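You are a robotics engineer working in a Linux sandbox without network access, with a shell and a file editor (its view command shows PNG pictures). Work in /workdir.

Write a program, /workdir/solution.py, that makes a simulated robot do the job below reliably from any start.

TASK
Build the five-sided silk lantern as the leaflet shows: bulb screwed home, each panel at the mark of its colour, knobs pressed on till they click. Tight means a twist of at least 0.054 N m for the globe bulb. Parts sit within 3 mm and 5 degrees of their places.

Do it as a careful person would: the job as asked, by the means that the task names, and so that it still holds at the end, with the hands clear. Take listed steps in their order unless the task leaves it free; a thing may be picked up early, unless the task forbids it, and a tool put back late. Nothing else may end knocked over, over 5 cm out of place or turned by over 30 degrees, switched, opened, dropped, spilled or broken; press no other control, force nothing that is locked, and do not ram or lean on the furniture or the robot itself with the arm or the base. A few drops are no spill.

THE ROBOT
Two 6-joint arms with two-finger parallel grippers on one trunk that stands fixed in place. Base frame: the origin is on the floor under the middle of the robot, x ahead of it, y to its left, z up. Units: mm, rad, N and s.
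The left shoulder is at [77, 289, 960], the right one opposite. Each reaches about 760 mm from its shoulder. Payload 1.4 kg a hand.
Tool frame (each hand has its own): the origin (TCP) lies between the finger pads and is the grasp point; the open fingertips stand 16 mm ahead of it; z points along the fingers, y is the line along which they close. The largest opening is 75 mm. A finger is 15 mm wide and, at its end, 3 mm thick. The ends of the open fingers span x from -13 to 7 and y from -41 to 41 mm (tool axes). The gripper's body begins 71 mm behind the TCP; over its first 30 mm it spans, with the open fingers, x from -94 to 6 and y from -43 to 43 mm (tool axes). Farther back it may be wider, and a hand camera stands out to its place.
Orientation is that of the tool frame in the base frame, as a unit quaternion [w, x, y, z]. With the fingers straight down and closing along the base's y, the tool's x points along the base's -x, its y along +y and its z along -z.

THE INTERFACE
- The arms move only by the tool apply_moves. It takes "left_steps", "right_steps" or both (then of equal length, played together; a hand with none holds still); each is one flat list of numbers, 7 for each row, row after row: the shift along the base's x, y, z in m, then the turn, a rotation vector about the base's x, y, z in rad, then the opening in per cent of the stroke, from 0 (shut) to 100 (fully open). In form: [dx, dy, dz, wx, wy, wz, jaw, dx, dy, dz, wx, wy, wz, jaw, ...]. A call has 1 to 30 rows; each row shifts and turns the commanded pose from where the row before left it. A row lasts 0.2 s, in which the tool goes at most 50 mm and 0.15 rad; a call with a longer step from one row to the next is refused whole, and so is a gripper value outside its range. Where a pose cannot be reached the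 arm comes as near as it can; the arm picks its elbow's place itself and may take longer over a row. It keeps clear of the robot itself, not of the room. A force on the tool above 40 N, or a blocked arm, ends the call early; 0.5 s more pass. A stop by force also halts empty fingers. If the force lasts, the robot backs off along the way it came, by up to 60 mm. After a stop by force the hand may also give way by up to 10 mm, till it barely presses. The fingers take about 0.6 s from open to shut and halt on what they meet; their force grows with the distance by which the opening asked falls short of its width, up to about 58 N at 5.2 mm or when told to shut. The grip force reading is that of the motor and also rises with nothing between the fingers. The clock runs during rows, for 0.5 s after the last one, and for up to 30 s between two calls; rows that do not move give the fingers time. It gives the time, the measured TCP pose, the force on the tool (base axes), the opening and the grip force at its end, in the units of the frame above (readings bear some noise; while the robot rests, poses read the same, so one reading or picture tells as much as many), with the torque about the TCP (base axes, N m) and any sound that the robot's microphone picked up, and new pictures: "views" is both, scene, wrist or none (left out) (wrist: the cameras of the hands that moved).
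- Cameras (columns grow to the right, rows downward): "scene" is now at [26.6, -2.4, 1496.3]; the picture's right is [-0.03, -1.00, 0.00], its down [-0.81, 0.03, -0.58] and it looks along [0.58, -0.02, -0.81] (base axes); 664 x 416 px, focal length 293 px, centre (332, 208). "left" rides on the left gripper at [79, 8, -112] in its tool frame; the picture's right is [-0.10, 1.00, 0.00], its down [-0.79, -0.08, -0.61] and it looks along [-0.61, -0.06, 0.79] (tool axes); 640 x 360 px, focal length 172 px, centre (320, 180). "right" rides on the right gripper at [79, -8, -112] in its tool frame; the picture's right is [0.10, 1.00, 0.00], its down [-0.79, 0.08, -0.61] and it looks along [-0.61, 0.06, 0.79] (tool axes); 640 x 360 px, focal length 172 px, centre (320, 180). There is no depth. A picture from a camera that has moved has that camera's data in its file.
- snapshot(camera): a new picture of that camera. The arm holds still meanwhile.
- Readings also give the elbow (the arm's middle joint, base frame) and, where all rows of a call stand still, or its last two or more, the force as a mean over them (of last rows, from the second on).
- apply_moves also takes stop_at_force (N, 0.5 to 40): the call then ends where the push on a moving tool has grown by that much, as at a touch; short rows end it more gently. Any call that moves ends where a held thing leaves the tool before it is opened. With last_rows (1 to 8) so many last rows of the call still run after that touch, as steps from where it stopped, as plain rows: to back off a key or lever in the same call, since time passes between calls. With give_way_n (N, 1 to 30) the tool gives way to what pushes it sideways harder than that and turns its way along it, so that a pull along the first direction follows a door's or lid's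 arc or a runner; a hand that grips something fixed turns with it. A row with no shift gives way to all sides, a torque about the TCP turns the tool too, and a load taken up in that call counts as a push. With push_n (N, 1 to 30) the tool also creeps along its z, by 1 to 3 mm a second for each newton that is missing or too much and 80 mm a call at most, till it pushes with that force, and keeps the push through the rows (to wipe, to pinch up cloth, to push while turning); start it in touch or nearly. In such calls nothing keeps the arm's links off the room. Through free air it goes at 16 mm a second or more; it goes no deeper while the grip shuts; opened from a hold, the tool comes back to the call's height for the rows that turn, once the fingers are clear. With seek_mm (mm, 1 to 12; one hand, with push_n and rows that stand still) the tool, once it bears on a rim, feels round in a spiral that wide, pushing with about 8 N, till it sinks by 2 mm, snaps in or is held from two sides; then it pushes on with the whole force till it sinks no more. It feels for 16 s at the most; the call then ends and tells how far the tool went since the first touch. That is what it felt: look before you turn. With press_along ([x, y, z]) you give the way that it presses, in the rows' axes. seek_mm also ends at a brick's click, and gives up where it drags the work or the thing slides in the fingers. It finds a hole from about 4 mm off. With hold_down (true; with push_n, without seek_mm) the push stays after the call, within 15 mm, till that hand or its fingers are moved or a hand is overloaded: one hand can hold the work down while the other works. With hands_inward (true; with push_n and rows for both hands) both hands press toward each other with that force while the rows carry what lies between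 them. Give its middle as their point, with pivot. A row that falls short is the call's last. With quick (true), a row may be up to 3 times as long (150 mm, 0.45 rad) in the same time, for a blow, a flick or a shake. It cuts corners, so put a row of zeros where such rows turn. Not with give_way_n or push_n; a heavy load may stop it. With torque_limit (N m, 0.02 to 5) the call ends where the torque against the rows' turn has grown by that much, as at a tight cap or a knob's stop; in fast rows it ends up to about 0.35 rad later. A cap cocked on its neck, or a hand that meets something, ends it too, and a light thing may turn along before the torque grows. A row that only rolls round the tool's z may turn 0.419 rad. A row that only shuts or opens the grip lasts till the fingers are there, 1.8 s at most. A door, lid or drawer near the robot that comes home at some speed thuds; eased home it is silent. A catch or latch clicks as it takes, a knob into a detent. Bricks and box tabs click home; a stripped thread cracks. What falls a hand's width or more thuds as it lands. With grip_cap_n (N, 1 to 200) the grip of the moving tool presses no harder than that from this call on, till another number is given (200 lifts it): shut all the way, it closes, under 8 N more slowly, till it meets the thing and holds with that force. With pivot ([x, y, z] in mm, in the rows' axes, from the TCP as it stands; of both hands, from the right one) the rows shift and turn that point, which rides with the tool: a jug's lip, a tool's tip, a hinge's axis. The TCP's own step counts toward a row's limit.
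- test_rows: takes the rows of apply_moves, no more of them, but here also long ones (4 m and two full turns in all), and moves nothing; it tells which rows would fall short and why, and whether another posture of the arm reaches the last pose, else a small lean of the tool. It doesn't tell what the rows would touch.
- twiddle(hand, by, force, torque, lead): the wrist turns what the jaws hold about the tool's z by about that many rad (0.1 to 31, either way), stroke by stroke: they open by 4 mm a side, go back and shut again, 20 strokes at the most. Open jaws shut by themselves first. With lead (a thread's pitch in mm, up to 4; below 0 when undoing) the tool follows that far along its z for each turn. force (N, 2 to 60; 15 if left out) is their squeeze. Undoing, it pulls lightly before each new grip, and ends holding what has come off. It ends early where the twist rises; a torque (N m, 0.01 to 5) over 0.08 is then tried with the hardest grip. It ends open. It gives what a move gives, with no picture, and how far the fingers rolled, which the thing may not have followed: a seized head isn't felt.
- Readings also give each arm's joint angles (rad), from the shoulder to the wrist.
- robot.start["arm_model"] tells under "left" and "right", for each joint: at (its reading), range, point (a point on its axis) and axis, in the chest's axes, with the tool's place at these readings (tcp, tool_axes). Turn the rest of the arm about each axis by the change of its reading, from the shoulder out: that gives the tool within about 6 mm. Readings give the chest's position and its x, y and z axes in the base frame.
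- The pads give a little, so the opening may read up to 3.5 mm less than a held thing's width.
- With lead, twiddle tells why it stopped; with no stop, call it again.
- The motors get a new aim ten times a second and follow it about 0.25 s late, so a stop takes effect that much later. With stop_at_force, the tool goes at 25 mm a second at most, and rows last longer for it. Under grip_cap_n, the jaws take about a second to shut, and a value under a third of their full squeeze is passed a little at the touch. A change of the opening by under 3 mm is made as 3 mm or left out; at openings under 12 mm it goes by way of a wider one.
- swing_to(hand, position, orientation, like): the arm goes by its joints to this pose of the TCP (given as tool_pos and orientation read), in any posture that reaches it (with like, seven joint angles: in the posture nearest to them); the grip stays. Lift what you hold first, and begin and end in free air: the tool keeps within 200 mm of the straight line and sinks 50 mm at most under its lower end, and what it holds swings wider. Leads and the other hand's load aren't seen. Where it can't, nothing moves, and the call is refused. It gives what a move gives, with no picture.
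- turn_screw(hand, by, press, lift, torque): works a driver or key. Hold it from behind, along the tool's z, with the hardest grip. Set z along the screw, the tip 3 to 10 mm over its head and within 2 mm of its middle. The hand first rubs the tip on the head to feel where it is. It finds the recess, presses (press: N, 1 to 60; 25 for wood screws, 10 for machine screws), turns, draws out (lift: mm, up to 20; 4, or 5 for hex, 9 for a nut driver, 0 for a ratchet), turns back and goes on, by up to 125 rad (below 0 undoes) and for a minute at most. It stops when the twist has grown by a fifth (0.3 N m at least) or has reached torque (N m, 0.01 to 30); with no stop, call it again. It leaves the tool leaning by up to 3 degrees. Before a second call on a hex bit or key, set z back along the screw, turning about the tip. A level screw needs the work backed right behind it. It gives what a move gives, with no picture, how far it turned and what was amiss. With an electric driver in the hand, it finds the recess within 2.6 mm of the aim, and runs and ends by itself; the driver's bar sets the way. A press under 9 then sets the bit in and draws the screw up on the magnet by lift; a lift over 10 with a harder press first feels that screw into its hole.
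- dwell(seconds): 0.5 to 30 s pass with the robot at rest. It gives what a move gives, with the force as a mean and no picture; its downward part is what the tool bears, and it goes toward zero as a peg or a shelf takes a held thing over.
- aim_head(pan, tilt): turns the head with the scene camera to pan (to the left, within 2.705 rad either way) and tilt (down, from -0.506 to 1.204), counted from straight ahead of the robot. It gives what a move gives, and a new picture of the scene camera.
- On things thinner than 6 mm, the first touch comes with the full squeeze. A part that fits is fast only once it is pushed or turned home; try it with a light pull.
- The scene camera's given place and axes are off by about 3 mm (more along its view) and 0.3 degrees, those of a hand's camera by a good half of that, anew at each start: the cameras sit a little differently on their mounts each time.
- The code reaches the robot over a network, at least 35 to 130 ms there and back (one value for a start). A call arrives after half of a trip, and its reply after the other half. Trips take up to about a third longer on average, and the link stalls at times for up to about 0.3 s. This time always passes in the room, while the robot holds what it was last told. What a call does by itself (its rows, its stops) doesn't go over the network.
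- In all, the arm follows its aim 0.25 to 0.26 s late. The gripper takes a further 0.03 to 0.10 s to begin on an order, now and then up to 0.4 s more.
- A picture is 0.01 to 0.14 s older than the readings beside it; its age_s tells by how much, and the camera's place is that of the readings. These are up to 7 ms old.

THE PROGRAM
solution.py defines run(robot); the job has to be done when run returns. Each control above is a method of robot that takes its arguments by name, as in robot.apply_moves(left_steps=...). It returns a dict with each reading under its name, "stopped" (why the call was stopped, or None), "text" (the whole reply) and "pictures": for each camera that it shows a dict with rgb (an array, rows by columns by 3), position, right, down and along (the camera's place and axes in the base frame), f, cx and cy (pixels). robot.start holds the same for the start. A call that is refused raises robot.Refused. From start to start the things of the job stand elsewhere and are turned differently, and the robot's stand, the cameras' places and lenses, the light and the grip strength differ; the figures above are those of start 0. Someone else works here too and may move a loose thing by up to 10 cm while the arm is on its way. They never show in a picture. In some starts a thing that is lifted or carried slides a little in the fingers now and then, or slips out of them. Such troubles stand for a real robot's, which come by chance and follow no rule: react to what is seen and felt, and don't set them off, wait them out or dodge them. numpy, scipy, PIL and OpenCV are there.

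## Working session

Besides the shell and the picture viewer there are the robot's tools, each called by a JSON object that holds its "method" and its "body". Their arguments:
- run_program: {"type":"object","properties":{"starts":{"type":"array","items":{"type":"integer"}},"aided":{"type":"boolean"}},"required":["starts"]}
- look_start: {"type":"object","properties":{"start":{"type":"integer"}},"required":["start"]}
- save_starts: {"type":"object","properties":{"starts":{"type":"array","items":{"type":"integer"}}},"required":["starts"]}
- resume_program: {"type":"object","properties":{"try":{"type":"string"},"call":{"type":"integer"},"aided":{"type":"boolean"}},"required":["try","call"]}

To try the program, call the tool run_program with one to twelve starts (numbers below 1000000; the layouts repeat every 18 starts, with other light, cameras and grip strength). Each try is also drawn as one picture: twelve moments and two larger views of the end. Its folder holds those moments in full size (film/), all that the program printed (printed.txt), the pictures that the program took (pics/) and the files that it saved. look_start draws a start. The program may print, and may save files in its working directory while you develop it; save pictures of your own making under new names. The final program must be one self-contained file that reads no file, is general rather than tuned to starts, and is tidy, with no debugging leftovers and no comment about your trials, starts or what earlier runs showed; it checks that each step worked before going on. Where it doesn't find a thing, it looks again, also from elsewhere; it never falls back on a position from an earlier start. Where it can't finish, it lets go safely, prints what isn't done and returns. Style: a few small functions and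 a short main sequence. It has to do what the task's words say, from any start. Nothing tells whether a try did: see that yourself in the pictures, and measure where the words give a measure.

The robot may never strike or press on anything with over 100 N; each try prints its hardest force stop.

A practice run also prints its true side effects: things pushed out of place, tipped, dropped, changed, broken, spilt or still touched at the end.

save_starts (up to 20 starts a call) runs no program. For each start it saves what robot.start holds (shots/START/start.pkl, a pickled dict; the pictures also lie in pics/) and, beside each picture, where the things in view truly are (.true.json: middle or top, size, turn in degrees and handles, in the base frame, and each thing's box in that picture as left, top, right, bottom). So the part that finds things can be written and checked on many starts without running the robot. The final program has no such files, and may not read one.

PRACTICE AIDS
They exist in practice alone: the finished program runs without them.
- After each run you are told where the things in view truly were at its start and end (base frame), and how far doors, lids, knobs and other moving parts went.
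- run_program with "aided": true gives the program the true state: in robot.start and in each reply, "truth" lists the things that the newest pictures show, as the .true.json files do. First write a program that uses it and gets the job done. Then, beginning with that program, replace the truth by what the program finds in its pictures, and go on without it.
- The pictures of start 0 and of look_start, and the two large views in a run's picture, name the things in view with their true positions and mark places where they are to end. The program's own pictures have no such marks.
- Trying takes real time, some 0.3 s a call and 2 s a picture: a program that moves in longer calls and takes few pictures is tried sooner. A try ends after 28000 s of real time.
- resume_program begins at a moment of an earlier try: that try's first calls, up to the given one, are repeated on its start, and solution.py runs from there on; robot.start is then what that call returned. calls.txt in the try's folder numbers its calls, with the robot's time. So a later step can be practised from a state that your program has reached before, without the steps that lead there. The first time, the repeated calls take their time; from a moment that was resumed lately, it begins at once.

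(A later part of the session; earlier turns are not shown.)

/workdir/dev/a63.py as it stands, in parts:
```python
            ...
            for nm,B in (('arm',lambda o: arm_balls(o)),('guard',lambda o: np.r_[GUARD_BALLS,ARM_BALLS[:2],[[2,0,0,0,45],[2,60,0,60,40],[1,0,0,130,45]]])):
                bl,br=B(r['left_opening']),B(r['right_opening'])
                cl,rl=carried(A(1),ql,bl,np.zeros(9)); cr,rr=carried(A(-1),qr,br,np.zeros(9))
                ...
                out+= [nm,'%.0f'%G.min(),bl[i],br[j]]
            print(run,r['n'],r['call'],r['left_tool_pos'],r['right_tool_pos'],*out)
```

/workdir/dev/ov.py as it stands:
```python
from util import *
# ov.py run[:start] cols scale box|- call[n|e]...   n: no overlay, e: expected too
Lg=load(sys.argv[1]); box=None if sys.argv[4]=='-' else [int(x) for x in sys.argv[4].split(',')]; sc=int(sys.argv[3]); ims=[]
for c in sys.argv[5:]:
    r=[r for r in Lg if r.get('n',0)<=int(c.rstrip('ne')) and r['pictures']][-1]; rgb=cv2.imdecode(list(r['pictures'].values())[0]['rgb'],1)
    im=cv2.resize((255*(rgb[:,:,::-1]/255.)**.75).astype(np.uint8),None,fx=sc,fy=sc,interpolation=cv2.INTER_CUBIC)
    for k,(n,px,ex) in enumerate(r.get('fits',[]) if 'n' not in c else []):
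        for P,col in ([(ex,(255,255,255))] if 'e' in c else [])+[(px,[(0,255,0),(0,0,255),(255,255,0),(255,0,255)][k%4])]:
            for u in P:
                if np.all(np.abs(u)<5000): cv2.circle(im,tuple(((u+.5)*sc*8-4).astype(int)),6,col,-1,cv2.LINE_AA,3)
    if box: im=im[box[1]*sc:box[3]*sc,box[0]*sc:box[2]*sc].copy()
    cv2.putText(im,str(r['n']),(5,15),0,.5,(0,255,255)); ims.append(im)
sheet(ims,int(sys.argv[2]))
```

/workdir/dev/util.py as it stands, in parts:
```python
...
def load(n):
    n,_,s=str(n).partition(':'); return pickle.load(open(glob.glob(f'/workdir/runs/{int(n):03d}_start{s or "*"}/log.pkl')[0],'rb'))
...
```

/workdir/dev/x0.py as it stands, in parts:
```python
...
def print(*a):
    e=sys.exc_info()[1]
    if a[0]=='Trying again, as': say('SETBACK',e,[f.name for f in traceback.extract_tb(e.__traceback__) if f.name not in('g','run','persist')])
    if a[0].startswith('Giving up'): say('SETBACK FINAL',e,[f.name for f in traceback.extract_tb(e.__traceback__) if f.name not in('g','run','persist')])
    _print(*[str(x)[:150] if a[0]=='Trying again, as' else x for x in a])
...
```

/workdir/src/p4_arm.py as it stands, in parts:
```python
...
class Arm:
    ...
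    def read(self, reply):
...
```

{"method": "run_program", "body": {"starts": [1,4,13,17,26,30,29,20], "aided": true}}

```text
start 1: the program ran to its end; ended at 769 s after 431 calls; force stops 0; side effects: none; picture: runs/048_start1/film.png
truly, at the start (base frame, mm): lantern base middle [378.0, -112.0, 770.0], turned 84.0 degrees; grooved post middle [456.0, -280.0, 816.0], turned 172.0 degrees; blue silk panel middle [306.0, -347.0, 801.0], turned 12.0 degrees; grooved post middle [449.0, -324.0, 816.0], turned 172.0 degrees; red silk panel middle [322.0, -422.0, 801.0], turned 12.0 degrees; grooved post middle [442.0, -369.0, 816.0], turned 172.0 degrees; yellow silk panel middle [299.0, -316.0, 801.0], turned 12.0 degrees; grooved post middle [436.0, -413.0, 816.0], turned 172.0 degrees; green silk panel middle [314.0, -387.0, 801.0], turned 12.0 degrees; grooved post middle [429.0, -458.0, 816.0], turned 172.0 degrees; purple silk panel middle [329.0, -453.0, 801.0], turned 12.0 degrees; five-sided crown ring middle [386.0, 137.0, 745.0], turned -102.0 degrees; globe bulb middle [391.0, 316.0, 756.0], turned 115.0 degrees; brass ball knob middle [189.0, -122.0, 750.0], turned -76.0 degrees; brass ball knob middle [241.0, 152.0, 750.0], turned -52.0 degrees; brass ball knob middle [236.0, 61.0, 750.0], turned -118.0 degrees
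truly, at the end (base frame, mm): lantern base middle [345.0, -104.0, 770.0], turned 77.0 degrees; grooved post middle [422.0, -78.0, 832.0], turned 23.0 degrees; blue silk panel middle [301.0, -130.0, 829.0], turned 113.0 degrees; grooved post middle [349.0, -35.0, 832.0], turned 95.0 degrees; red silk panel middle [320.0, -398.0, 801.0], turned 12.0 degrees; grooved post middle [402.0, -160.0, 832.0], turned -49.0 degrees; yellow silk panel middle [297.0, -293.0, 801.0], turned 12.0 degrees; grooved post middle [285.0, -90.0, 832.0], turned 167.0 degrees; green silk panel middle [312.0, -364.0, 801.0], turned 12.0 degrees; grooved post middle [318.0, -168.0, 832.0], turned -120.0 degrees; purple silk panel middle [328.0, -434.0, 801.0], turned 12.0 degrees; five-sided crown ring middle [386.0, 137.0, 745.0], turned -102.0 degrees; globe bulb middle [355.0, -106.0, 818.0], turned 71.0 degrees; brass ball knob middle [450.0, 22.0, 750.0], turned 78.0 degrees; brass ball knob middle [241.0, 152.0, 750.0], turned -52.0 degrees; brass ball knob middle [236.0, 61.0, 750.0], turned -118.0 degrees
Trying again, as the fingers missed the yellow panel
Trying again, as the fingers missed the yellow panel
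Trying again, as the fingers missed the yellow panel
Trying again, as the fingers missed the yellow panel
Trying again, as the fingers missed the yellow panel
Trying again, as the fingers missed the yellow panel
Trying again, as the fingers missed the yellow panel
Giving up, as the fingers missed the yellow panel. Not done: setting the panels, setting the ring, pressing on the knobs.

start 4: the program ran to its end; ended at 889 s after 459 calls; force stops 0; side effects: none; picture: runs/048_start4/film.png
truly, at the start (base frame, mm): lantern base middle [488.0, 45.0, 770.0], turned -84.0 degrees; grooved post middle [559.0, -179.0, 816.0], turned -177.0 degrees; blue silk panel middle [408.0, -182.0, 801.0], turned 27.0 degrees; grooved post middle [561.0, -224.0, 816.0], turned -177.0 degrees; red silk panel middle [443.0, -250.0, 801.0], turned 27.0 degrees; grooved post middle [563.0, -269.0, 816.0], turned -177.0 degrees; yellow silk panel middle [394.0, -154.0, 801.0], turned 27.0 degrees; grooved post middle [565.0, -314.0, 816.0], turned -177.0 degrees; green silk panel middle [427.0, -218.0, 801.0], turned 27.0 degrees; grooved post middle [567.0, -359.0, 816.0], turned -177.0 degrees; purple silk panel middle [458.0, -278.0, 801.0], turned 27.0 degrees; five-sided crown ring middle [523.0, 287.0, 745.0], turned 94.0 degrees; globe bulb middle [499.0, 422.0, 756.0], turned -120.0 degrees; brass ball knob middle [323.0, 63.0, 750.0], turned -137.0 degrees; brass ball knob middle [334.0, 126.0, 750.0], turned 153.0 degrees; brass ball knob middle [299.0, 185.0, 750.0], turned -99.0 degrees
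truly, at the end (base frame, mm): lantern base middle [493.0, 4.0, 770.0], turned -59.0 degrees; grooved post middle [546.0, 36.0, 832.0], turned 31.0 degrees; blue silk panel middle [408.0, -182.0, 801.0], turned 27.0 degrees; grooved post middle [468.0, 69.0, 832.0], turned 103.0 degrees; red silk panel middle [443.0, -250.0, 801.0], turned 27.0 degrees; grooved post middle [538.0, -49.0, 832.0], turned -42.0 degrees; yellow silk panel middle [394.0, -154.0, 801.0], turned 27.0 degrees; grooved post middle [413.0, 6.0, 832.0], turned 175.0 degrees; green silk panel middle [427.0, -218.0, 801.0], turned 27.0 degrees; grooved post middle [456.0, -67.0, 832.0], turned -114.0 degrees; purple silk panel middle [458.0, -278.0, 801.0], turned 27.0 degrees; five-sided crown ring middle [523.0, 287.0, 745.0], turned 94.0 degrees; globe bulb middle [484.0, -1.0, 818.0], turned -166.0 degrees; brass ball knob middle [326.0, 264.0, 750.0], turned 28.0 degrees; brass ball knob middle [334.0, 126.0, 750.0], turned 153.0 degrees; brass ball knob middle [299.0, 185.0, 750.0], turned -99.0 degrees
Trying again, as the base is not where it was
Trying again, as no grasp takes the yellow panel to its place
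Trying again, as no grasp takes the yellow panel to its place
Trying again, as no grasp takes the yellow panel to its place
Trying again, as no grasp takes the yellow panel to its place
Trying again, as no grasp takes the yellow panel to its place
Trying again, as no grasp takes the yellow panel to its place
Trying again, as no grasp takes the yellow panel to its place
Giving up, as no grasp takes the yellow panel to its place. Not done: setting the panels, setting the ring, pressing on the knobs.

start 13: the program ran to its end; ended at 447 s after 158 calls; force stops 0; side effects: none; picture: runs/048_start13/film.png
truly, at the start (base frame, mm): lantern base middle [329.0, -149.0, 770.0], turned 167.0 degrees; grooved post middle [411.0, -312.0, 816.0], turned -171.0 degrees; blue silk panel middle [292.0, -348.0, 801.0], turned -16.0 degrees; grooved post middle [418.0, -356.0, 816.0], turned -171.0 degrees; red silk panel middle [271.0, -422.0, 801.0], turned -16.0 degrees; grooved post middle [425.0, -401.0, 816.0], turned -171.0 degrees; yellow silk panel middle [301.0, -318.0, 801.0], turned -16.0 degrees; grooved post middle [432.0, -445.0, 816.0], turned -171.0 degrees; green silk panel middle [281.0, -388.0, 801.0], turned -16.0 degrees; grooved post middle [439.0, -490.0, 816.0], turned -171.0 degrees; purple silk panel middle [263.0, -452.0, 801.0], turned -16.0 degrees; five-sided crown ring middle [406.0, 133.0, 745.0], turned -104.0 degrees; globe bulb middle [308.0, 312.0, 756.0], turned 84.0 degrees; brass ball knob middle [275.0, 65.0, 750.0], turned -86.0 degrees; brass ball knob middle [258.0, 18.0, 750.0], turned 178.0 degrees; brass ball knob middle [228.0, 93.0, 750.0], turned -87.0 degrees
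truly, at the end (base frame, mm): lantern base middle [328.0, -145.0, 770.0], turned 167.0 degrees; grooved post middle [411.0, -312.0, 816.0], turned -171.0 degrees; blue silk panel middle [292.0, -348.0, 801.0], turned -16.0 degrees; grooved post middle [418.0, -356.0, 816.0], turned -171.0 degrees; red silk panel middle [271.0, -422.0, 801.0], turned -16.0 degrees; grooved post middle [425.0, -401.0, 816.0], turned -171.0 degrees; yellow silk panel middle [301.0, -318.0, 801.0], turned -16.0 degrees; grooved post middle [432.0, -445.0, 816.0], turned -171.0 degrees; green silk panel middle [281.0, -388.0, 801.0], turned -16.0 degrees; grooved post middle [439.0, -490.0, 816.0], turned -171.0 degrees; purple silk panel middle [263.0, -452.0, 801.0], turned -16.0 degrees; five-sided crown ring middle [406.0, 133.0, 745.0], turned -104.0 degrees; globe bulb middle [548.0, -112.0, 757.0], turned -2.0 degrees; brass ball knob middle [275.0, 65.0, 750.0], turned -86.0 degrees; brass ball knob middle [258.0, 18.0, 750.0], turned 178.0 degrees; brass ball knob middle [228.0, 93.0, 750.0], turned -87.0 degrees
Trying again, as the bulb has turned in the fingers
Trying again, as the bulb has turned in the fingers
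Trying again, as the bulb has turned in the fingers
Trying again, as the bulb has turned in the fingers
Trying again, as the bulb is not home
Trying again, as the bulb is not where it was
Trying again, as the bulb is not where it was
Giving up, as the bulb has turned in the fingers. Not done: screwing in the bulb, setting the posts, setting the panels, setting the ring, pressing on the knobs.

start 17: the program ran to its end; ended at 1320 s after 823 calls; force stops 0; side effects: none; picture: runs/048_start17/film.png
truly, at the start (base frame, mm): lantern base middle [460.0, 6.0, 770.0], turned -178.0 degrees; grooved post middle [563.0, -144.0, 816.0], turned 180.0 degrees; blue silk panel middle [446.0, -180.0, 801.0], turned -23.0 degrees; grooved post middle [563.0, -189.0, 816.0], turned 180.0 degrees; red silk panel middle [416.0, -250.0, 801.0], turned -23.0 degrees; grooved post middle [563.0, -234.0, 816.0], turned 180.0 degrees; yellow silk panel middle [459.0, -151.0, 801.0], turned -23.0 degrees; grooved post middle [562.0, -279.0, 816.0], turned 180.0 degrees; green silk panel middle [430.0, -217.0, 801.0], turned -23.0 degrees; grooved post middle [562.0, -324.0, 816.0], turned 180.0 degrees; purple silk panel middle [404.0, -279.0, 801.0], turned -23.0 degrees; five-sided crown ring middle [564.0, 280.0, 745.0], turned -90.0 degrees; globe bulb middle [579.0, 412.0, 756.0], turned -108.0 degrees; brass ball knob middle [432.0, 248.0, 750.0], turned 71.0 degrees; brass ball knob middle [416.0, 164.0, 750.0], turned 169.0 degrees; brass ball knob middle [359.0, 193.0, 750.0], turned 0.0 degrees
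truly, at the end (base frame, mm): lantern base middle [434.0, -11.0, 770.0], turned 147.0 degrees; grooved post middle [507.0, 23.0, 832.0], turned 21.0 degrees; blue silk panel middle [442.0, -61.0, 829.0], turned 3.0 degrees; grooved post middle [436.0, 69.0, 832.0], turned 93.0 degrees; red silk panel middle [496.0, -18.0, 829.0], turned 75.0 degrees; grooved post middle [485.0, -59.0, 832.0], turned -51.0 degrees; yellow silk panel middle [470.0, 40.0, 829.0], turned -44.0 degrees; grooved post middle [370.0, 16.0, 832.0], turned 165.0 degrees; green silk panel middle [409.0, 39.0, 829.0], turned 28.0 degrees; grooved post middle [401.0, -63.0, 832.0], turned -123.0 degrees; purple silk panel middle [385.0, -24.0, 829.0], turned 111.0 degrees; five-sided crown ring middle [446.0, -10.0, 890.0], turned -141.0 degrees; globe bulb middle [440.0, -3.0, 818.0], turned 116.0 degrees; brass ball knob middle [436.0, 69.0, 905.0], turned 59.0 degrees; brass ball knob middle [400.0, -63.0, 905.0], turned 127.0 degrees; brass ball knob middle [485.0, -59.0, 905.0], turned 3.0 degrees
Trying again, as the knob is not where it was
624   [apply_moves]  heard: snap
658   [apply_moves]  heard: snap
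697   [apply_moves]  heard: snap
753   [apply_moves]  heard: snap
819   [apply_moves]  heard: snap
The lantern is built.

start 26: the program ran to its end; ended at 2272 s after 1032 calls; force stops 0; side effects: none; picture: runs/048_start26/film.png
truly, at the start (base frame, mm): lantern base middle [394.0, -98.0, 770.0], turned -91.0 degrees; grooved post middle [445.0, -245.0, 816.0], turned 176.0 degrees; blue silk panel middle [311.0, -389.0, 801.0], turned 2.0 degrees; grooved post middle [442.0, -290.0, 816.0], turned 176.0 degrees; red silk panel middle [313.0, -466.0, 801.0], turned 2.0 degrees; grooved post middle [439.0, -335.0, 816.0], turned 176.0 degrees; yellow silk panel middle [310.0, -358.0, 801.0], turned 2.0 degrees; grooved post middle [436.0, -380.0, 816.0], turned 176.0 degrees; green silk panel middle [312.0, -430.0, 801.0], turned 2.0 degrees; grooved post middle [433.0, -425.0, 816.0], turned 176.0 degrees; purple silk panel middle [314.0, -497.0, 801.0], turned 2.0 degrees; five-sided crown ring middle [397.0, 122.0, 745.0], turned -92.0 degrees; globe bulb middle [288.0, 293.0, 757.0], turned -65.0 degrees; brass ball knob middle [253.0, -88.0, 750.0], turned 9.0 degrees; brass ball knob middle [251.0, -25.0, 750.0], turned -175.0 degrees; brass ball knob middle [242.0, 73.0, 750.0], turned -83.0 degrees
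truly, at the end (base frame, mm): lantern base middle [369.0, -134.0, 770.0], turned -125.0 degrees; grooved post middle [418.0, -85.0, 832.0], turned 37.0 degrees; blue silk panel middle [419.0, -128.0, 829.0], turned 91.0 degrees; grooved post middle [420.0, -170.0, 832.0], turned -34.0 degrees; red silk panel middle [377.0, -72.0, 829.0], turned -17.0 degrees; grooved post middle [337.0, -60.0, 832.0], turned 109.0 degrees; yellow silk panel middle [312.0, -95.0, 829.0], turned 54.0 degrees; grooved post middle [339.0, -197.0, 832.0], turned -107.0 degrees; green silk panel middle [313.0, -162.0, 829.0], turned -54.0 degrees; grooved post middle [288.0, -129.0, 832.0], turned -179.0 degrees; purple silk panel middle [379.0, -184.0, 829.0], turned 19.0 degrees; five-sided crown ring middle [368.0, -122.0, 890.0], turned -53.0 degrees; globe bulb middle [361.0, -128.0, 818.0], turned -34.0 degrees; brass ball knob middle [339.0, -197.0, 905.0], turned 129.0 degrees; brass ball knob middle [418.0, -85.0, 905.0], turned 136.0 degrees; brass ball knob middle [420.0, -170.0, 905.0], turned 125.0 degrees
241   [apply_moves]  right hand out of reach, approached as far as the arm can: row 1 (row 1: joint 4 at its end (1 is at the shoulder); short by 0.0 mm and 0.052 rad)
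Trying again, as the right arm was stopped: out of reach
Trying again, as the bulb is not where it was
Trying again, as the bulb is not where it was
Trying again, as the bulb is not where it was
Trying again, as the bulb is not where it was
Trying again, as no grasp takes the bulb to its place
Trying again, as the bulb is not where it was
870   [apply_moves]  heard: snap
904   [apply_moves]  heard: snap
951   [apply_moves]  heard: snap
985   [apply_moves]  heard: snap
1028   [apply_moves]  heard: snap
The lantern is built.

start 30: the program ran to its end; ended at 1142 s after 702 calls; force stops 0; side effects: none; picture: runs/048_start30/film.png
truly, at the start (base frame, mm): lantern base middle [347.0, 73.0, 770.0], turned 2.0 degrees; grooved post middle [425.0, -71.0, 816.0], turned -172.0 degrees; blue silk panel middle [296.0, -148.0, 801.0], turned 14.0 degrees; grooved post middle [432.0, -116.0, 816.0], turned -172.0 degrees; red silk panel middle [315.0, -222.0, 801.0], turned 14.0 degrees; grooved post middle [438.0, -160.0, 816.0], turned -172.0 degrees; yellow silk panel middle [289.0, -118.0, 801.0], turned 14.0 degrees; grooved post middle [445.0, -205.0, 816.0], turned -172.0 degrees; green silk panel middle [306.0, -187.0, 801.0], turned 14.0 degrees; grooved post middle [451.0, -250.0, 816.0], turned -172.0 degrees; purple silk panel middle [323.0, -253.0, 801.0], turned 14.0 degrees; five-sided crown ring middle [391.0, 306.0, 745.0], turned -179.0 degrees; globe bulb middle [450.0, 468.0, 756.0], turned -29.0 degrees; brass ball knob middle [203.0, 133.0, 750.0], turned 167.0 degrees; brass ball knob middle [241.0, 238.0, 750.0], turned -89.0 degrees; brass ball knob middle [193.0, 228.0, 750.0], turned -155.0 degrees
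truly, at the end (base frame, mm): lantern base middle [291.0, 28.0, 770.0], turned 19.0 degrees; grooved post middle [352.0, 61.0, 832.0], turned 37.0 degrees; blue silk panel middle [247.0, 52.0, 829.0], turned 56.0 degrees; grooved post middle [271.0, 86.0, 832.0], turned 108.0 degrees; red silk panel middle [249.0, -17.0, 829.0], turned 128.0 degrees; grooved post middle [354.0, -23.0, 832.0], turned -35.0 degrees; yellow silk panel middle [314.0, -37.0, 829.0], turned 19.0 degrees; grooved post middle [223.0, 17.0, 832.0], turned -179.0 degrees; green silk panel middle [353.0, 19.0, 829.0], turned 91.0 degrees; grooved post middle [274.0, -51.0, 832.0], turned -107.0 degrees; purple silk panel middle [312.0, 74.0, 829.0], turned -17.0 degrees; five-sided crown ring middle [286.0, 18.0, 890.0], turned 91.0 degrees; globe bulb middle [295.0, 18.0, 818.0], turned 85.0 degrees; brass ball knob middle [274.0, -51.0, 905.0], turned -54.0 degrees; brass ball knob middle [352.0, 61.0, 905.0], turned 65.0 degrees; brass ball knob middle [354.0, -23.0, 905.0], turned 44.0 degrees
544   [apply_moves]  heard: snap
582   [apply_moves]  heard: snap
621   [apply_moves]  heard: snap
654   [apply_moves]  heard: snap
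698   [apply_moves]  heard: snap
The lantern is built.

start 29: the program ran to its end; ended at 1521 s after 930 calls; force stops 0; side effects: none; picture: runs/048_start29/film.png
truly, at the start (base frame, mm): lantern base middle [490.0, -120.0, 770.0], turned -90.0 degrees; grooved post middle [549.0, -274.0, 816.0], turned 176.0 degrees; blue silk panel middle [339.0, -306.0, 801.0], turned 7.0 degrees; grooved post middle [546.0, -319.0, 816.0], turned 176.0 degrees; red silk panel middle [348.0, -382.0, 801.0], turned 7.0 degrees; grooved post middle [542.0, -364.0, 816.0], turned 176.0 degrees; yellow silk panel middle [335.0, -275.0, 801.0], turned 7.0 degrees; grooved post middle [539.0, -408.0, 816.0], turned 176.0 degrees; green silk panel middle [344.0, -347.0, 801.0], turned 7.0 degrees; grooved post middle [535.0, -453.0, 816.0], turned 176.0 degrees; purple silk panel middle [352.0, -414.0, 801.0], turned 7.0 degrees; five-sided crown ring middle [502.0, 89.0, 745.0], turned 178.0 degrees; globe bulb middle [537.0, 308.0, 756.0], turned 112.0 degrees; brass ball knob middle [367.0, 10.0, 750.0], turned 1.0 degrees; brass ball knob middle [327.0, -55.0, 750.0], turned -90.0 degrees; brass ball knob middle [347.0, 77.0, 750.0], turned 73.0 degrees
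truly, at the end (base frame, mm): lantern base middle [415.0, -137.0, 770.0], turned -73.0 degrees; grooved post middle [474.0, -118.0, 832.0], turned 17.0 degrees; blue silk panel middle [440.0, -92.0, 829.0], turned -36.0 degrees; grooved post middle [406.0, -67.0, 832.0], turned 89.0 degrees; red silk panel middle [372.0, -91.0, 829.0], turned 36.0 degrees; grooved post middle [447.0, -199.0, 832.0], turned -55.0 degrees; yellow silk panel middle [349.0, -156.0, 829.0], turned 107.0 degrees; grooved post middle [337.0, -116.0, 832.0], turned 161.0 degrees; green silk panel middle [405.0, -198.0, 829.0], turned -1.0 degrees; grooved post middle [362.0, -197.0, 832.0], turned -127.0 degrees; purple silk panel middle [460.0, -159.0, 829.0], turned 72.0 degrees; five-sided crown ring middle [401.0, -146.0, 890.0], turned 143.0 degrees; globe bulb middle [405.0, -140.0, 818.0], turned 164.0 degrees; brass ball knob middle [367.0, 10.0, 750.0], turned 1.0 degrees; brass ball knob middle [406.0, -67.0, 905.0], turned 107.0 degrees; brass ball knob middle [328.0, 164.0, 749.0], turned 98.0 degrees
512   [apply_moves] stopped in row 5 (right hand): the held thing left the tool; the commanded pose is now the measured one stopped in row 5 (right hand): the held thing left the tool; the commanded p
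Trying again, as the right arm was stopped: stopped in row 5 (right hand): the held thing left the tool; the commanded pose is now the measured one
584   [apply_moves]  heard: snap
623   [apply_moves]  heard: snap
675   [apply_moves]  heard: snap
700   [apply_moves] stopped in row 7 (right hand): the held thing left the tool; the commanded pose is now the measured one heard: thud stopped in row 7 (right hand): the held thing left the tool; the
Trying again, as the right arm was stopped: stopped in row 7 (right hand): the held thing left the tool; the commanded pose is now the measured one
Trying again, as the knob is not where it was
Trying again, as the fingers missed the knob
Trying again, as the knob is not where it was
Trying again, as the fingers missed the knob
Trying again, as the knob does not go in
Trying again, as no grasp takes the knob to its place
Giving up, as no grasp takes the knob to its place. Not done: pressing on the knobs.

start 20: the program ran to its end; ended at 1253 s after 744 calls; force stops 0; side effects: none; picture: runs/048_start20/film.png
truly, at the start (base frame, mm): lantern base middle [385.0, -187.0, 770.0], turned -173.0 degrees; grooved post middle [513.0, -349.0, 816.0], turned 180.0 degrees; blue silk panel middle [376.0, -417.0, 801.0], turned 1.0 degrees; grooved post middle [513.0, -394.0, 816.0], turned 180.0 degrees; red silk panel middle [377.0, -494.0, 801.0], turned 1.0 degrees; grooved post middle [512.0, -439.0, 816.0], turned 180.0 degrees; yellow silk panel middle [375.0, -386.0, 801.0], turned 1.0 degrees; grooved post middle [512.0, -484.0, 816.0], turned 180.0 degrees; green silk panel middle [376.0, -458.0, 801.0], turned 1.0 degrees; grooved post middle [512.0, -529.0, 816.0], turned 180.0 degrees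; purple silk panel middle [378.0, -525.0, 801.0], turned 1.0 degrees; five-sided crown ring middle [462.0, 75.0, 745.0], turned -90.0 degrees; globe bulb middle [445.0, 250.0, 756.0], turned 75.0 degrees; brass ball knob middle [333.0, 23.0, 750.0], turned 107.0 degrees; brass ball knob middle [319.0, -32.0, 750.0], turned -75.0 degrees; brass ball knob middle [276.0, 38.0, 750.0], turned -139.0 degrees
truly, at the end (base frame, mm): lantern base middle [345.0, -164.0, 770.0], turned 163.0 degrees; grooved post middle [405.0, -112.0, 832.0], turned 36.0 degrees; blue silk panel middle [367.0, -210.0, 829.0], turned 19.0 degrees; grooved post middle [407.0, -196.0, 832.0], turned -35.0 degrees; red silk panel middle [406.0, -154.0, 829.0], turned 91.0 degrees; grooved post middle [324.0, -87.0, 832.0], turned 109.0 degrees; yellow silk panel middle [364.0, -99.0, 829.0], turned -17.0 degrees; grooved post middle [327.0, -224.0, 832.0], turned -107.0 degrees; green silk panel middle [299.0, -122.0, 829.0], turned 55.0 degrees; grooved post middle [275.0, -156.0, 832.0], turned -179.0 degrees; purple silk panel middle [300.0, -190.0, 829.0], turned -53.0 degrees; five-sided crown ring middle [354.0, -150.0, 890.0], turned -53.0 degrees; globe bulb middle [347.0, -155.0, 818.0], turned 88.0 degrees; brass ball knob middle [327.0, -223.0, 905.0], turned -119.0 degrees; brass ball knob middle [404.0, -112.0, 905.0], turned -47.0 degrees; brass ball knob middle [407.0, -196.0, 905.0], turned 104.0 degrees
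565   [apply_moves]  heard: snap
601   [apply_moves]  heard: snap
661   [apply_moves]  heard: snap
694   [apply_moves]  heard: snap
740   [apply_moves]  heard: snap
The lantern is built.
```

```bash
cd /workdir/dev; grep -n "TAKE blue" -B2 -A62 ../runs/048_start1/say.txt | cut -c1-150 | grep -v "glide\|bear" | head -70
```

```text
199-313    truth post [-59.0 -42.7 92.0] y-144 t0; post [21.8 -68.1 92.0] y-72 t0; post [-58.0 41.7 92.0] y144 t0; post [71.7 -0.1 92.0] y-1 t0; post 
200-314 CHECKPOINT s10
201:314 TAKE blue panel right cost 1.1 lean 16 10 [300.4 -321.5 746.3]
202-316     r see panel rack 305/0.83 [-5.0 0.1 0.7 -0.2 0.7 -0.1] 
203-316     r see blue panel 33/0.53 [0.9 -5.0 -0.2 1.3 0.3 -0.2] 
204-318     r see panel rack 301/0.83 [-0.1 3.1 -0.3 -0.1 0.5 0.3] 
205-318     r see blue panel 17/0.57 [-0.7 -0.1 -0.1 1.8 0.4 -0.0] 
206-323   gripped 3.7 [-1.1 0.0 -3.1 0.0 -0.1 0.0] F [0.1 -0.0 5.7]
207-326     r see base 813/0.80 [0.1 7.8 -0.5 0.9 0.1 0.7] 
209-329     r see base 716/0.78 [-0.4 2.9 0.9 0.2 -0.1 0.4] 
210-329    aimed [-1.2 1.0 115.6 0.5 0.4 -0.1] F [0.0 2.7 -0.5] o 3.0
211-334    settle [0.2 -1.2 115.2 0.3 0.0 0.0] F [-0.7 0.4 -0.9] o 3.0
212-335    dip [-0.6 0.4 109.1 1.5 0.3 -0.1] F [-0.5 0.9 -0.4] o 3.0
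213-336    dip [-0.6 2.4 102.7 2.9 0.5 -0.1] F [-0.3 0.9 0.5] o 3.0
220-345     r see base 705/0.75 [1.4 0.5 0.0 -0.0 -0.2 0.0] 
221-345     r see blue panel 14/0.93 [0.0 -0.0 -0.0 0.0 0.1 0.3] 
222-345    truth blue [47.2 35.2 89.0] y-54 t0;
223-346 CHECKPOINT s11
224-346 TAKE yellow panel right cost 0.4 lean 20 20 [307.4 -352.4 746.3]
225-348     r see panel rack 285/0.73 [-8.9 12.4 -0.1 0.1 1.2 -0.2] 
226-348     r see yellow panel 1/0.02 [-0.0 0.0 0.0 -0.1 -0.0 -0.0] BAD
227-351     r see panel rack 300/0.79 [0.8 -0.2 0.3 -0.2 0.4 0.1] 
228-351     r see yellow panel 1/0.02 [0.2 -1.8 -0.0 3.2 0.7 0.2] BAD
229-354 SETBACK the fingers missed the yellow panel ['set_panel', 'build_in', 'bring', 'take']
230-356 TAKE yellow panel right cost 0.7 lean 20 20 [309.7 -342.4 746.2]
231-358     r see panel rack 305/0.78 [-0.8 0.1 0.3 -0.2 0.4 -0.1] 
232-358     r see yellow panel 3/0.04 [-0.2 0.5 0.0 -0.8 -0.2 -0.0] BAD
233-360     r see panel rack 311/0.81 [-0.2 0.5 0.1 -0.1 0.1 -0.0] 
234-360     r see yellow panel 2/0.04 [0.3 -1.6 -0.0 6.6 1.4 -0.4] BAD
235-364 SETBACK the fingers missed the yellow panel ['set_panel', 'build_in', 'bring', 'take']
236-366 TAKE yellow panel right cost 1.0 lean 30 30 [311.4 -341.4 746.2]
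237-368     r see panel rack 301/0.79 [-1.0 -0.8 0.2 -0.3 0.2 -0.2] 
238-368     r see yellow panel 0/0.00 [0.0 0.0 0.0 0.0 0.0 -0.0] BAD
239-371     r see panel rack 287/0.76 [1.0 -0.3 -0.2 -0.1 0.2 0.1] 
240-371     r see yellow panel 1/0.02 [-0.1 0.5 -0.0 -1.7 -0.4 0.1] BAD
241-373 SETBACK the fingers missed the yellow panel ['set_panel', 'build_in', 'bring', 'take']
242-375 TAKE yellow panel right cost 1.1 lean 30 30 [313.5 -341.1 746.2]
243-377     r see panel rack 305/0.79 [-0.2 0.4 -0.3 -0.1 0.2 -0.2] 
244-377     r see yellow panel 1/0.02 [-0.1 0.3 0.0 -1.2 -0.2 0.1] BAD
245-379     r see panel rack 300/0.78 [-0.3 0.3 -0.3 -0.1 0.1 0.0] 
246-379     r see yellow panel 0/0.00 [0.0 0.0 0.0 -0.0 -0.0 0.0] BAD
247-385 SETBACK the fingers missed the yellow panel ['set_panel', 'build_in', 'bring', 'take']
248-387 TAKE yellow panel right cost 1.5 lean 20 20 [314.5 -339.9 746.2]
249-389     r see panel rack 312/0.81 [1.0 0.5 -0.7 -0.0 -0.3 -0.1] 
250-389     r see yellow panel 1/0.02 [0.3 -1.6 -0.0 6.1 1.2 -0.4] BAD
251-392     r see panel rack 308/0.80 [-0.3 -0.5 -0.1 -0.1 -0.0 -0.1] 
252-392     r see yellow panel 4/0.08 [0.2 -0.8 -0.0 6.5 1.3 -0.9] BAD
253-397 SETBACK the fingers missed the yellow panel ['set_panel', 'build_in', 'bring', 'take']
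254-399 TAKE yellow panel right cost 1.6 lean 20 20 [313.2 -339.4 746.2]
255-401     r see panel rack 318/0.82 [-0.1 0.6 -0.1 0.0 -0.1 -0.1] 
256-401     r see yellow panel 1/0.02 [0.3 -1.7 -0.0 3.8 0.7 0.3] BAD
257-403     r see panel rack 331/0.86 [-0.2 -0.3 0.1 0.0 -0.0 0.1] 
258-403     r see yellow panel 4/0.08 [0.2 -2.3 -0.0 6.0 1.2 0.2] BAD
259-407 SETBACK the fingers missed the yellow panel ['set_panel', 'build_in', 'bring', 'take']
260-409 TAKE yellow panel right cost 1.7 lean 20 20 [312.5 -339.2 746.2]
261-411     r see panel rack 315/0.82 [0.7 0.0 0.3 0.0 -0.1 0.0] 
262-411     r see yellow panel 2/0.03 [0.3 -1.4 -0.0 3.6 0.7 0.2] BAD
263-414     r see panel rack 316/0.82 [-0.4 -0.6 -0.1 -0.0 0.0 -0.1] 
```

```bash
cd /workdir/dev; sed -n 27,70p ../runs/048_start4/say.txt | cut -c1-170 | grep -v "glide\|bear"
```

```text
14   work place [400.0 -12.0 740.0] [-79.2 -56.5 0.3 0.0 -0.0 24.8] [0.9 1.5 0.4 0.4 0.5]
14 TAKE knob left cost 0.1 lean 0 0 [323.0 63.9 739.9]
17     l see knob 27/0.82 [1.2 2.6 -1.5 0.2 0.1 0.1] 
20     l see knob 35/0.76 [0.7 0.7 0.8 -0.0 -0.1 0.0] 
28   table felt dz -2.1 F [1.5 -1.2 -2.5]
29     l see knob 38/0.86 [0.2 0.6 0.3 -0.0 0.0 0.0] 
35   gripped 17.6 [0.2 0.0 0.3 0.0 0.0 0.0] F [-1.0 1.5 0.3]
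37     l held knob 33/0.83 [-1.2 0.2 -0.0 -0.0 -0.0 0.0] 
39     l held knob 33/0.86 [0.0 -0.0 -0.0 0.0 -0.0 0.0] 
44     l see base 229/0.74 [1.8 -3.2 1.8 -0.9 -0.3 -0.4] 
47     l see base 214/0.72 [-1.3 -1.0 -0.3 -0.1 0.1 -0.0] 
52     l see base 263/0.83 [2.5 -4.2 0.1 1.0 -0.1 -18.3] 
54     l see base 280/0.88 [0.9 0.5 -0.3 1.0 -0.1 -3.6] 
56     l see base 282/0.90 [-0.6 -0.4 -0.5 1.1 0.1 -0.5] 
58     l see base 277/0.91 [0.1 0.0 -0.3 1.0 -0.0 2.0] 
62     l see base 281/0.88 [5.1 4.0 0.9 0.2 -0.7 0.3] 
62     l see base 280/0.88 [-0.1 -0.1 0.3 1.0 -0.5 -0.0] 
65     r see base 287/0.97 [3.3 1.4 1.2 0.2 -0.5 -0.0] 
69     r see base 273/0.94 [-1.7 1.7 -0.5 0.0 0.0 0.2] 
73     r see base 246/0.90 [-1.7 0.9 1.7 0.2 -0.3 4.8] 
75     r see base 253/0.93 [-1.8 -0.1 1.6 0.2 0.1 1.2] 
77     r see base 254/0.93 [-0.9 -0.6 1.0 0.2 0.3 0.4] 
81     r see base 287/0.97 [3.6 -0.1 -0.0 -0.1 -0.5 0.0] 
81     r see base 286/0.97 [-0.0 0.0 0.7 0.1 -0.1 0.0] 
83     r see base 273/0.91 [-3.0 -1.9 -1.9 -0.1 0.4 -0.0] 
86     r see base 268/0.93 [-0.3 0.5 -0.1 0.1 0.0 0.0] 
90     r see base 243/0.91 [-0.4 0.5 2.5 0.3 -0.2 0.6] 
92     r see base 244/0.91 [-1.1 -0.2 2.5 0.2 0.0 0.8] 
94     r see base 250/0.93 [-0.9 -0.4 1.9 0.1 0.2 1.3] 
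98     r see base 265/0.91 [3.5 -0.4 -1.0 0.0 -0.4 -0.3] 
98     r see base 265/0.91 [-0.0 -0.0 0.7 0.1 -0.1 0.0] 
98    truth base [10.1 0.0 30.0] y-90 t0;
99 CHECKPOINT s3
99   slid off by [7.0 0.3 0.0 0.0 -0.0 1.1] [1.1 1.5 0.4 0.4 0.5]
102   spot bulb [503.8 388.4 745.4] 0.57
102     l see bulb 47/0.81 [-2.6 -6.5 -3.6 0.1 0.5 -0.3] 
102   size_up [-0.2 -3.5 -0.0 0.1 0.0 -0.1]
102 TAKE bulb left cost 1.5 lean 30 80 [505.9 391.2 745.4]
104     l see bulb 45/0.87 [1.4 -2.5 -1.3 -0.1 0.2 -0.7] 
106     l see bulb 39/0.77 [0.0 0.1 -0.2 0.0 0.0 0.0] 
112   gripped 40.0 [-1.1 0.0 3.3 0.0 -0.6 -0.0] F [-1.7 -0.5 1.1]
114     l held bulb 30/0.64 [-0.7 0.3 0.3 -0.2 -1.0 -0.7] 
116   witness at [31.4 -205.4 117.8] lean 10
117     l see base 73/0.32 [-6.5 -2.1 9.0 -0.6 -0.3 -0.7] BAD
```

```bash
cd /workdir/dev; sed -n 1,30p ../runs/048_start1/say.txt | cut -c1-170; python - <<'E'
from util import *
last=None
for r in load('48:1'):
    t=[(x['name'][:2],x['centre'][:2]) for x in r.get('truth') or [] if 'panel' in x['name']]
    g=[x for x in t if x[0]=='gr']
    if g and g!=last: print(r['n'],t); last=g
E
python ov.py 48:1 2 1 - 13 13n 316 348
```

```text
5   spot base [386.1 -119.4 740.2] 0.66
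5   spot ring [374.8 133.8 740.1] 0.88
5   spot panel rack [312.9 -393.8 740.3] 0.19
5   spot post rack [440.2 -376.5 740.3] 0.35
5   spot bulb [361.6 323.9 745.5] 0.46
5   spot holder [357.3 279.7 740.0] 0.30
5   spot knob [282.8 275.8 740.0] 0.82
5   spot knob [185.4 -127.5 740.2] 0.84
5   spot knob [226.6 203.0 740.0] 0.73
5   spot knob [233.1 55.7 740.1] 0.72
5   spot knob [238.8 147.0 740.0] 0.67
5 CHECKPOINT s0
7   calibrate left 97 0.93 [0.5 0.5 -0.7 0.0 0.0 -0.0]
7     l see base 383/0.94 [9.7 -15.3 10.1 -1.9 -4.5 -1.0] 
10   calibrate right 100 0.96 [-1.6 0.3 0.1 -0.0 -0.0 0.0]
10     r see base 312/0.92 [-5.1 -10.0 -2.2 -2.0 2.5 -3.6] 
11 CHECKPOINT s1
11 ['green', 'purple', 'blue', 'red', 'yellow'] ['panel', 'panel', 'panel', 'panel', 'panel']
13     r see panel rack 254/0.71 [1.5 8.6 -4.0 0.4 0.9 0.2] 
13     r see panel 23/0.80 [7.0 -5.6 0.1 11.9 2.6 -0.1] 
13     r see panel 12/0.24 [-2.9 -0.0 -0.0 -8.8 -2.0 -0.3] BAD
13     r see panel 17/0.26 [-3.2 0.0 -0.2 -2.0 -0.6 0.5] BAD
13     r see panel 54/0.82 [-5.6 5.9 -0.5 2.2 0.2 -0.2] 
13     r see panel 53/0.79 [1.7 0.3 -0.0 -3.8 -0.7 2.1] 
14 CHECKPOINT s2
14 ['green', 'purple', 'blue', 'red', 'yellow'] ['blue panel', 'yellow panel', 'green panel', 'red panel', 'purple panel']
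14   work place [352.0 -116.0 740.0] [-34.9 3.7 -0.3 0.0 0.0 -6.8] [1.1 0.4 0.7 0.3 0.3]
14 TAKE knob right cost 0.5 lean 20 20 [185.4 -127.5 740.2]
16     r see knob 27/0.96 [-0.1 1.9 -0.3 0.0 -0.0 0.0] 
19     r see knob 25/0.94 [0.2 0.9 -0.3 0.0 -0.0 -0.0] 
0 [('bl', [306.0, -347.0]), ('re', [322.0, -422.0]), ('ye', [299.0, -316.0]), ('gr', [314.0, -387.0]), ('pu', [329.0, -453.0])]
323 [('bl', [307.0, -342.0]), ('re', [320.0, -401.0]), ('ye', [297.0, -296.0]), ('gr', [314.0, -374.0]), ('pu', [326.0, -437.0])]
324 [('bl', [308.0, -340.0]), ('re', [320.0, -398.0]), ('ye', [297.0, -293.0]), ('gr', [312.0, -364.0]), ('pu', [328.0, -434.0])]
```

View /workdir/tmp/a.png

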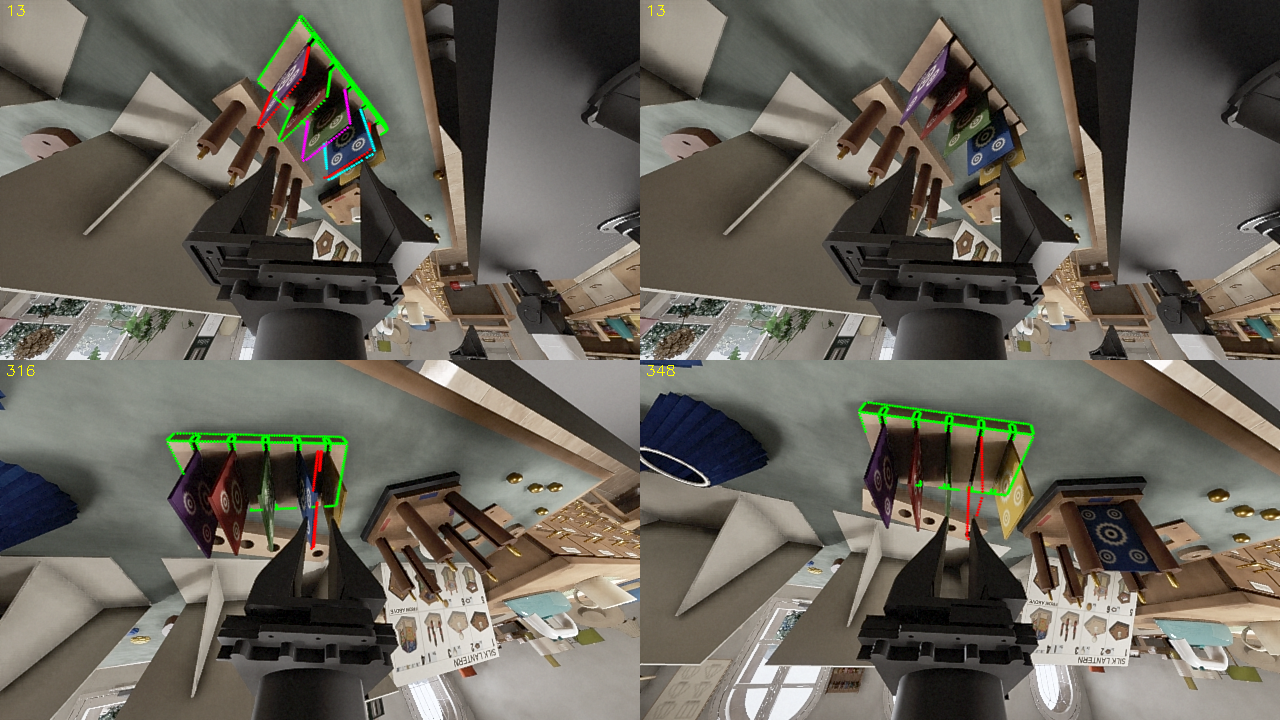

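```bash
cd /workdir/dev; cat > a93.py <<'E'
from util import *
for f in sorted(glob.glob('/workdir/runs/0[34]*_start*/log.pkl')):
    if int(f.split('/')[3][:3])<37: continue
    L=pickle.load(open(f,'rb')); last={}; tcp=[]; T=open(f.replace('log.pkl','say.txt')).read().split('\n')
    for r in L:
        if 'left_tool_pos' in r: tcp.append((r['n'],r['left_tool_pos'],r['right_tool_pos'],r.get('time'),r['left_opening'],r['right_opening']))
        seen={}
        for t in r.get('truth') or []: seen.setdefault(t['name'],[]).append(np.array(t['centre']))
        for name,cs in seen.items():
            if name in last and len(cs)==len(last[name][1]):
                for a,b in zip(last[name][1],cs):
                    if np.linalg.norm(a-b)>10 and abs(a[2]-b[2])<2:
                        d=min([np.linalg.norm(np.array(p)-c) for n,l,rr,*_ in tcp if n>=last[name][0]-1 for p in(l,rr) for c in(a,b)]+[999])
                        if d>62 and not('post' in name or 'panel' in name) or d>110:
                            tk=[x for x in T if ' TAKE ' in x and int(x.split()[0])<r['n']]
                            print(f.split('/')[3],last[name][0],r['n'],'t%.0f'%tcp[-1][3],name,a,b-a,'d%.0f'%d,len(tk),tk[-1][:22] if tk else '')
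            last[name]=(r['n'],cs)
E
python a93.py
```

```text
038_start2 573 574 t963 five-sided crown ring [462.  75. 745.] [ 1. 52.  0.] d81 12 571 TAKE ring right co
045_start16 1780 1781 t2470 brass ball knob [390. 190. 750.] [23. 59.  0.] d68 17 1780 TAKE knob left co
045_start16 1782 1783 t2473 brass ball knob [413. 252. 750.] [ 9. 23.  0.] d72 17 1780 TAKE knob left co
045_start17 553 554 t906 five-sided crown ring [439. -16. 937.] [8. 6. 1.] d68 13 538 TAKE ring left cos
045_start4 463 464 t792 grooved post [403.  65. 832.] [ 2. 12.  0.] d152 9 432 TAKE blue panel ri
048_start4 116 117 t244 lantern base [420.  -6. 770.] [52.  7.  0.] d86 2 102 TAKE bulb left cos
048_start4 117 118 t244 lantern base [472.   1. 770.] [21.  3.  0.] d107 2 102 TAKE bulb left cos
```

```bash
cd /workdir/dev; sed -n '/TAKE bulb/,$p' ../runs/048_start13/say.txt | cut -c1-140 | grep -v "glide\|bear\|settle" | head -95
```

```text
52 TAKE bulb left cost 0.8 lean 39 40 [290.9 338.2 745.5]
54     l see bulb 50/0.86 [0.6 -0.3 0.9 -0.0 -0.2 -1.7] 
57     l see bulb 48/0.86 [0.1 -0.1 0.4 -0.2 -0.2 -0.5] 
63   gripped 39.2 [-1.5 0.0 7.2 -0.0 -0.5 0.0] F [0.0 -0.8 1.8]
65     l held bulb 29/0.54 [7.9 -2.7 -1.0 1.5 3.8 -0.8] 
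67   witness at [32.1 -204.8 121.8] lean 29
68     l see base 241/0.92 [0.2 -1.7 0.3 -0.2 0.3 -0.0] 
68     l held bulb 16/0.34 [0.4 1.0 0.4 -0.1 -0.3 -0.1] BAD
68     l held bulb 33/0.59 [-21.8 3.0 14.0 -2.1 -24.2 2.1] 
69     r see base 309/0.83 [0.6 -2.1 -5.8 -0.1 0.0 -0.2] 
69     r held bulb 309/0.83 [2.0 1.0 5.8 0.2 0.0 0.1] 
69 SETBACK the bulb has turned in the fingers ['set_bulb', 'build_in', 'bring', 'put', 'take_aim']
69 HOLDING bulb left cost 0.2 lean 42 25 [343.4 -156.1 827.2]
69   gripped 39.2 [0.0 0.0 0.0 0.0 0.0 -0.0] F [-1.4 1.3 0.3]
69     l held bulb 33/0.59 [-0.1 -0.0 0.0 0.0 -0.1 0.0] 
72   witness at [132.1 -158.6 120.7] lean 29
73     l see base 295/0.91 [-2.6 -0.3 -0.0 0.2 0.1 -0.4] 
73     l held bulb 27/0.48 [0.2 0.1 0.1 -0.1 -0.1 0.1] 
74     r see base 312/0.82 [-0.5 4.9 2.8 0.5 0.4 -0.0] 
74     r held bulb 28/0.39 [-3.5 -28.8 -84.9 29.4 41.1 65.1] BAD
74 SETBACK the bulb has turned in the fingers ['set_bulb', 'build_in', 'bring', 'put', 'take_aim']
74 HOLDING bulb left cost 0.4 lean 25 38 [310.3 -133.3 827.8]
74   gripped 39.2 [0.0 -0.0 -0.0 -0.0 0.0 0.0] F [-2.1 2.4 0.0]
74     l held bulb 29/0.54 [-19.0 1.0 5.7 0.5 -10.6 0.6] 
74 SETBACK the bulb has turned in the fingers ['set_bulb', 'build_in', 'bring', 'put', 'take_aim']
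74 HOLDING bulb left cost 0.5 lean 25 29 [329.9 -135.6 826.9]
74   gripped 39.2 [0.0 0.0 0.0 0.0 -0.0 0.0] F [-2.1 2.4 0.0]
74     l held bulb 31/0.57 [-1.6 -0.2 1.0 0.3 -1.5 0.0] 
77   witness at [42.5 -201.6 126.3] lean 20
78     l see base 343/0.97 [0.1 0.6 -0.9 0.0 -0.0 -0.2] 
78     l held bulb 35/0.64 [1.0 -1.1 -0.3 1.2 2.8 -1.2] 
79     r see base 338/0.85 [-3.8 -1.0 -3.1 -0.4 0.1 0.9] 
79     r held bulb 25/0.36 [-14.1 -29.5 -83.5 57.7 48.7 99.6] BAD
79 SETBACK the bulb has turned in the fingers ['set_bulb', 'build_in', 'bring', 'put', 'take_aim']
79 HOLDING bulb left cost 0.8 lean 28 42 [317.6 -124.8 828.1]
79   gripped 39.2 [0.0 0.0 0.0 -0.0 0.0 -0.0] F [-2.5 2.0 -0.5]
79     l held bulb 40/0.74 [-11.1 -0.2 2.1 0.1 -5.6 0.2] 
82   witness at [90.5 -188.0 125.6] lean 29
83     l see base 281/0.88 [0.7 0.3 0.9 0.0 -0.2 -0.0] 
83     l held bulb 33/0.61 [-0.8 -0.5 -0.6 0.3 0.7 -0.5] 
84     r see base 308/0.83 [2.7 0.6 1.1 0.0 -0.3 0.1] 
84     r held bulb 26/0.39 [-40.7 -27.2 -67.4 76.3 44.9 120.4] BAD
88     l see base 279/0.86 [-0.5 0.2 -1.0 0.1 0.0 -0.0] 
88     l held bulb 36/0.67 [1.8 0.4 -0.2 -0.2 1.1 -0.0] 
89     r see base 298/0.84 [3.1 -0.8 1.3 0.1 -0.4 -0.6] 
89     r held bulb 28/0.42 [-28.4 -19.6 -59.6 83.0 45.0 118.7] 
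89    aimed [-7.2 -3.9 16.9 -2.1 4.7 -1.5] F [0.4 0.3 0.5] o 39.2
98    dip [-0.8 -0.3 6.2 -3.5 2.2 -0.1] F [-1.0 -2.4 -0.4] o 39.2
100    dip [-2.0 -2.4 0.4 -4.2 2.6 -0.1] F [-0.4 -1.3 1.2] o 39.2
104     l see base 259/0.82 [-0.8 -0.7 1.0 -0.1 0.1 0.2] 
104     l held bulb 28/0.52 [-1.4 0.3 0.2 -0.2 -0.8 0.1] 
105     r see base 281/0.81 [-0.3 -0.3 -0.1 -0.0 0.0 -0.1] 
105     r held bulb 28/0.59 [-25.7 -14.3 -42.2 93.3 46.1 110.6] 
105    aimed [-5.6 -1.8 -0.4 -1.4 4.6 -1.7] F [0.7 1.2 0.0] o 39.2
108     l see base 304/0.78 [1.7 1.1 -0.4 0.1 -0.1 0.1] 
108     l see bulb 20/0.36 [0.5 -0.6 1.2 0.5 0.8 -0.0] BAD
108 SETBACK the bulb is not home ['set_bulb', 'build_in']
108 TAKE bulb right cost 0.6 lean 0 0 [328.5 -137.8 791.4]
111     r see base 293/0.80 [-1.1 -0.8 4.2 0.1 0.2 -0.2] 
111     r see bulb 14/0.34 [0.0 -1.1 -0.4 1.3 0.0 0.0] BAD
111 SETBACK the bulb is not where it was ['set_bulb', 'build_in', 'bring', 'take', 'close_in', 'approach', 'sight']
115   spot bulb [516.6 -198.8 745.5] 0.25
116   spot bulb [519.4 -198.7 745.5] 0.30
118   spot bulb [455.4 -287.7 745.5] 0.20
120   spot bulb [559.3 81.0 745.5] 0.18
122   spot bulb [540.1 90.9 745.5] 0.14
125   spot bulb [452.7 -132.9 745.5] 0.45
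127   spot bulb [260.2 94.4 745.6] 0.22
127     r see bulb 0/0.00 [0.0 0.0 0.0 0.0 0.0 0.0] BAD
127 SETBACK the bulb is not where it was ['set_bulb', 'build_in', 'bring', 'size_up', 'sight']
129   spot bulb [562.4 -115.8 745.5] 0.87
131   spot bulb [562.1 -116.9 745.6] 0.42
131     r see bulb 48/0.83 [-0.0 -0.3 -2.5 -0.2 0.5 2.1] 
131   size_up [1.2 0.4 0.0 -0.0 0.2 2.1]
131 TAKE bulb right cost 2.0 lean 39 40 [563.6 -115.4 745.5]
133     r see bulb 37/0.94 [1.1 2.5 2.7 0.4 -0.3 -0.6] 
135     r see bulb 38/0.94 [-0.1 -0.0 0.7 0.0 0.0 0.1] 
141   gripped 39.2 [2.0 0.0 6.5 -0.0 -0.2 -0.0] F [-2.0 -0.8 1.5]
143     r held bulb 25/0.66 [0.9 0.2 0.2 -0.1 0.3 0.0] 
145   witness at [91.2 -181.1 123.9] lean 20
146     r see base 240/0.94 [1.0 -0.1 0.6 -0.0 -0.0 0.6] 
146     r held bulb 29/0.73 [0.1 0.2 0.1 -0.1 -0.0 0.0] 
147     l see base 311/0.84 [0.8 2.4 -1.9 0.3 -0.0 0.3] 
147     l held bulb 34/0.62 [67.8 15.6 -62.4 41.3 31.9 -79.4] 
147 SETBACK FINAL the bulb has turned in the fingers []
149     r held bulb 32/0.82 [-0.7 -0.6 -0.0 0.2 -0.3 -0.1] 
151     r held bulb 20/0.55 [-0.6 -0.4 -0.5 0.1 0.1 -0.0] 
158 CHECKPOINT s4
158 STOOD DOWN
```

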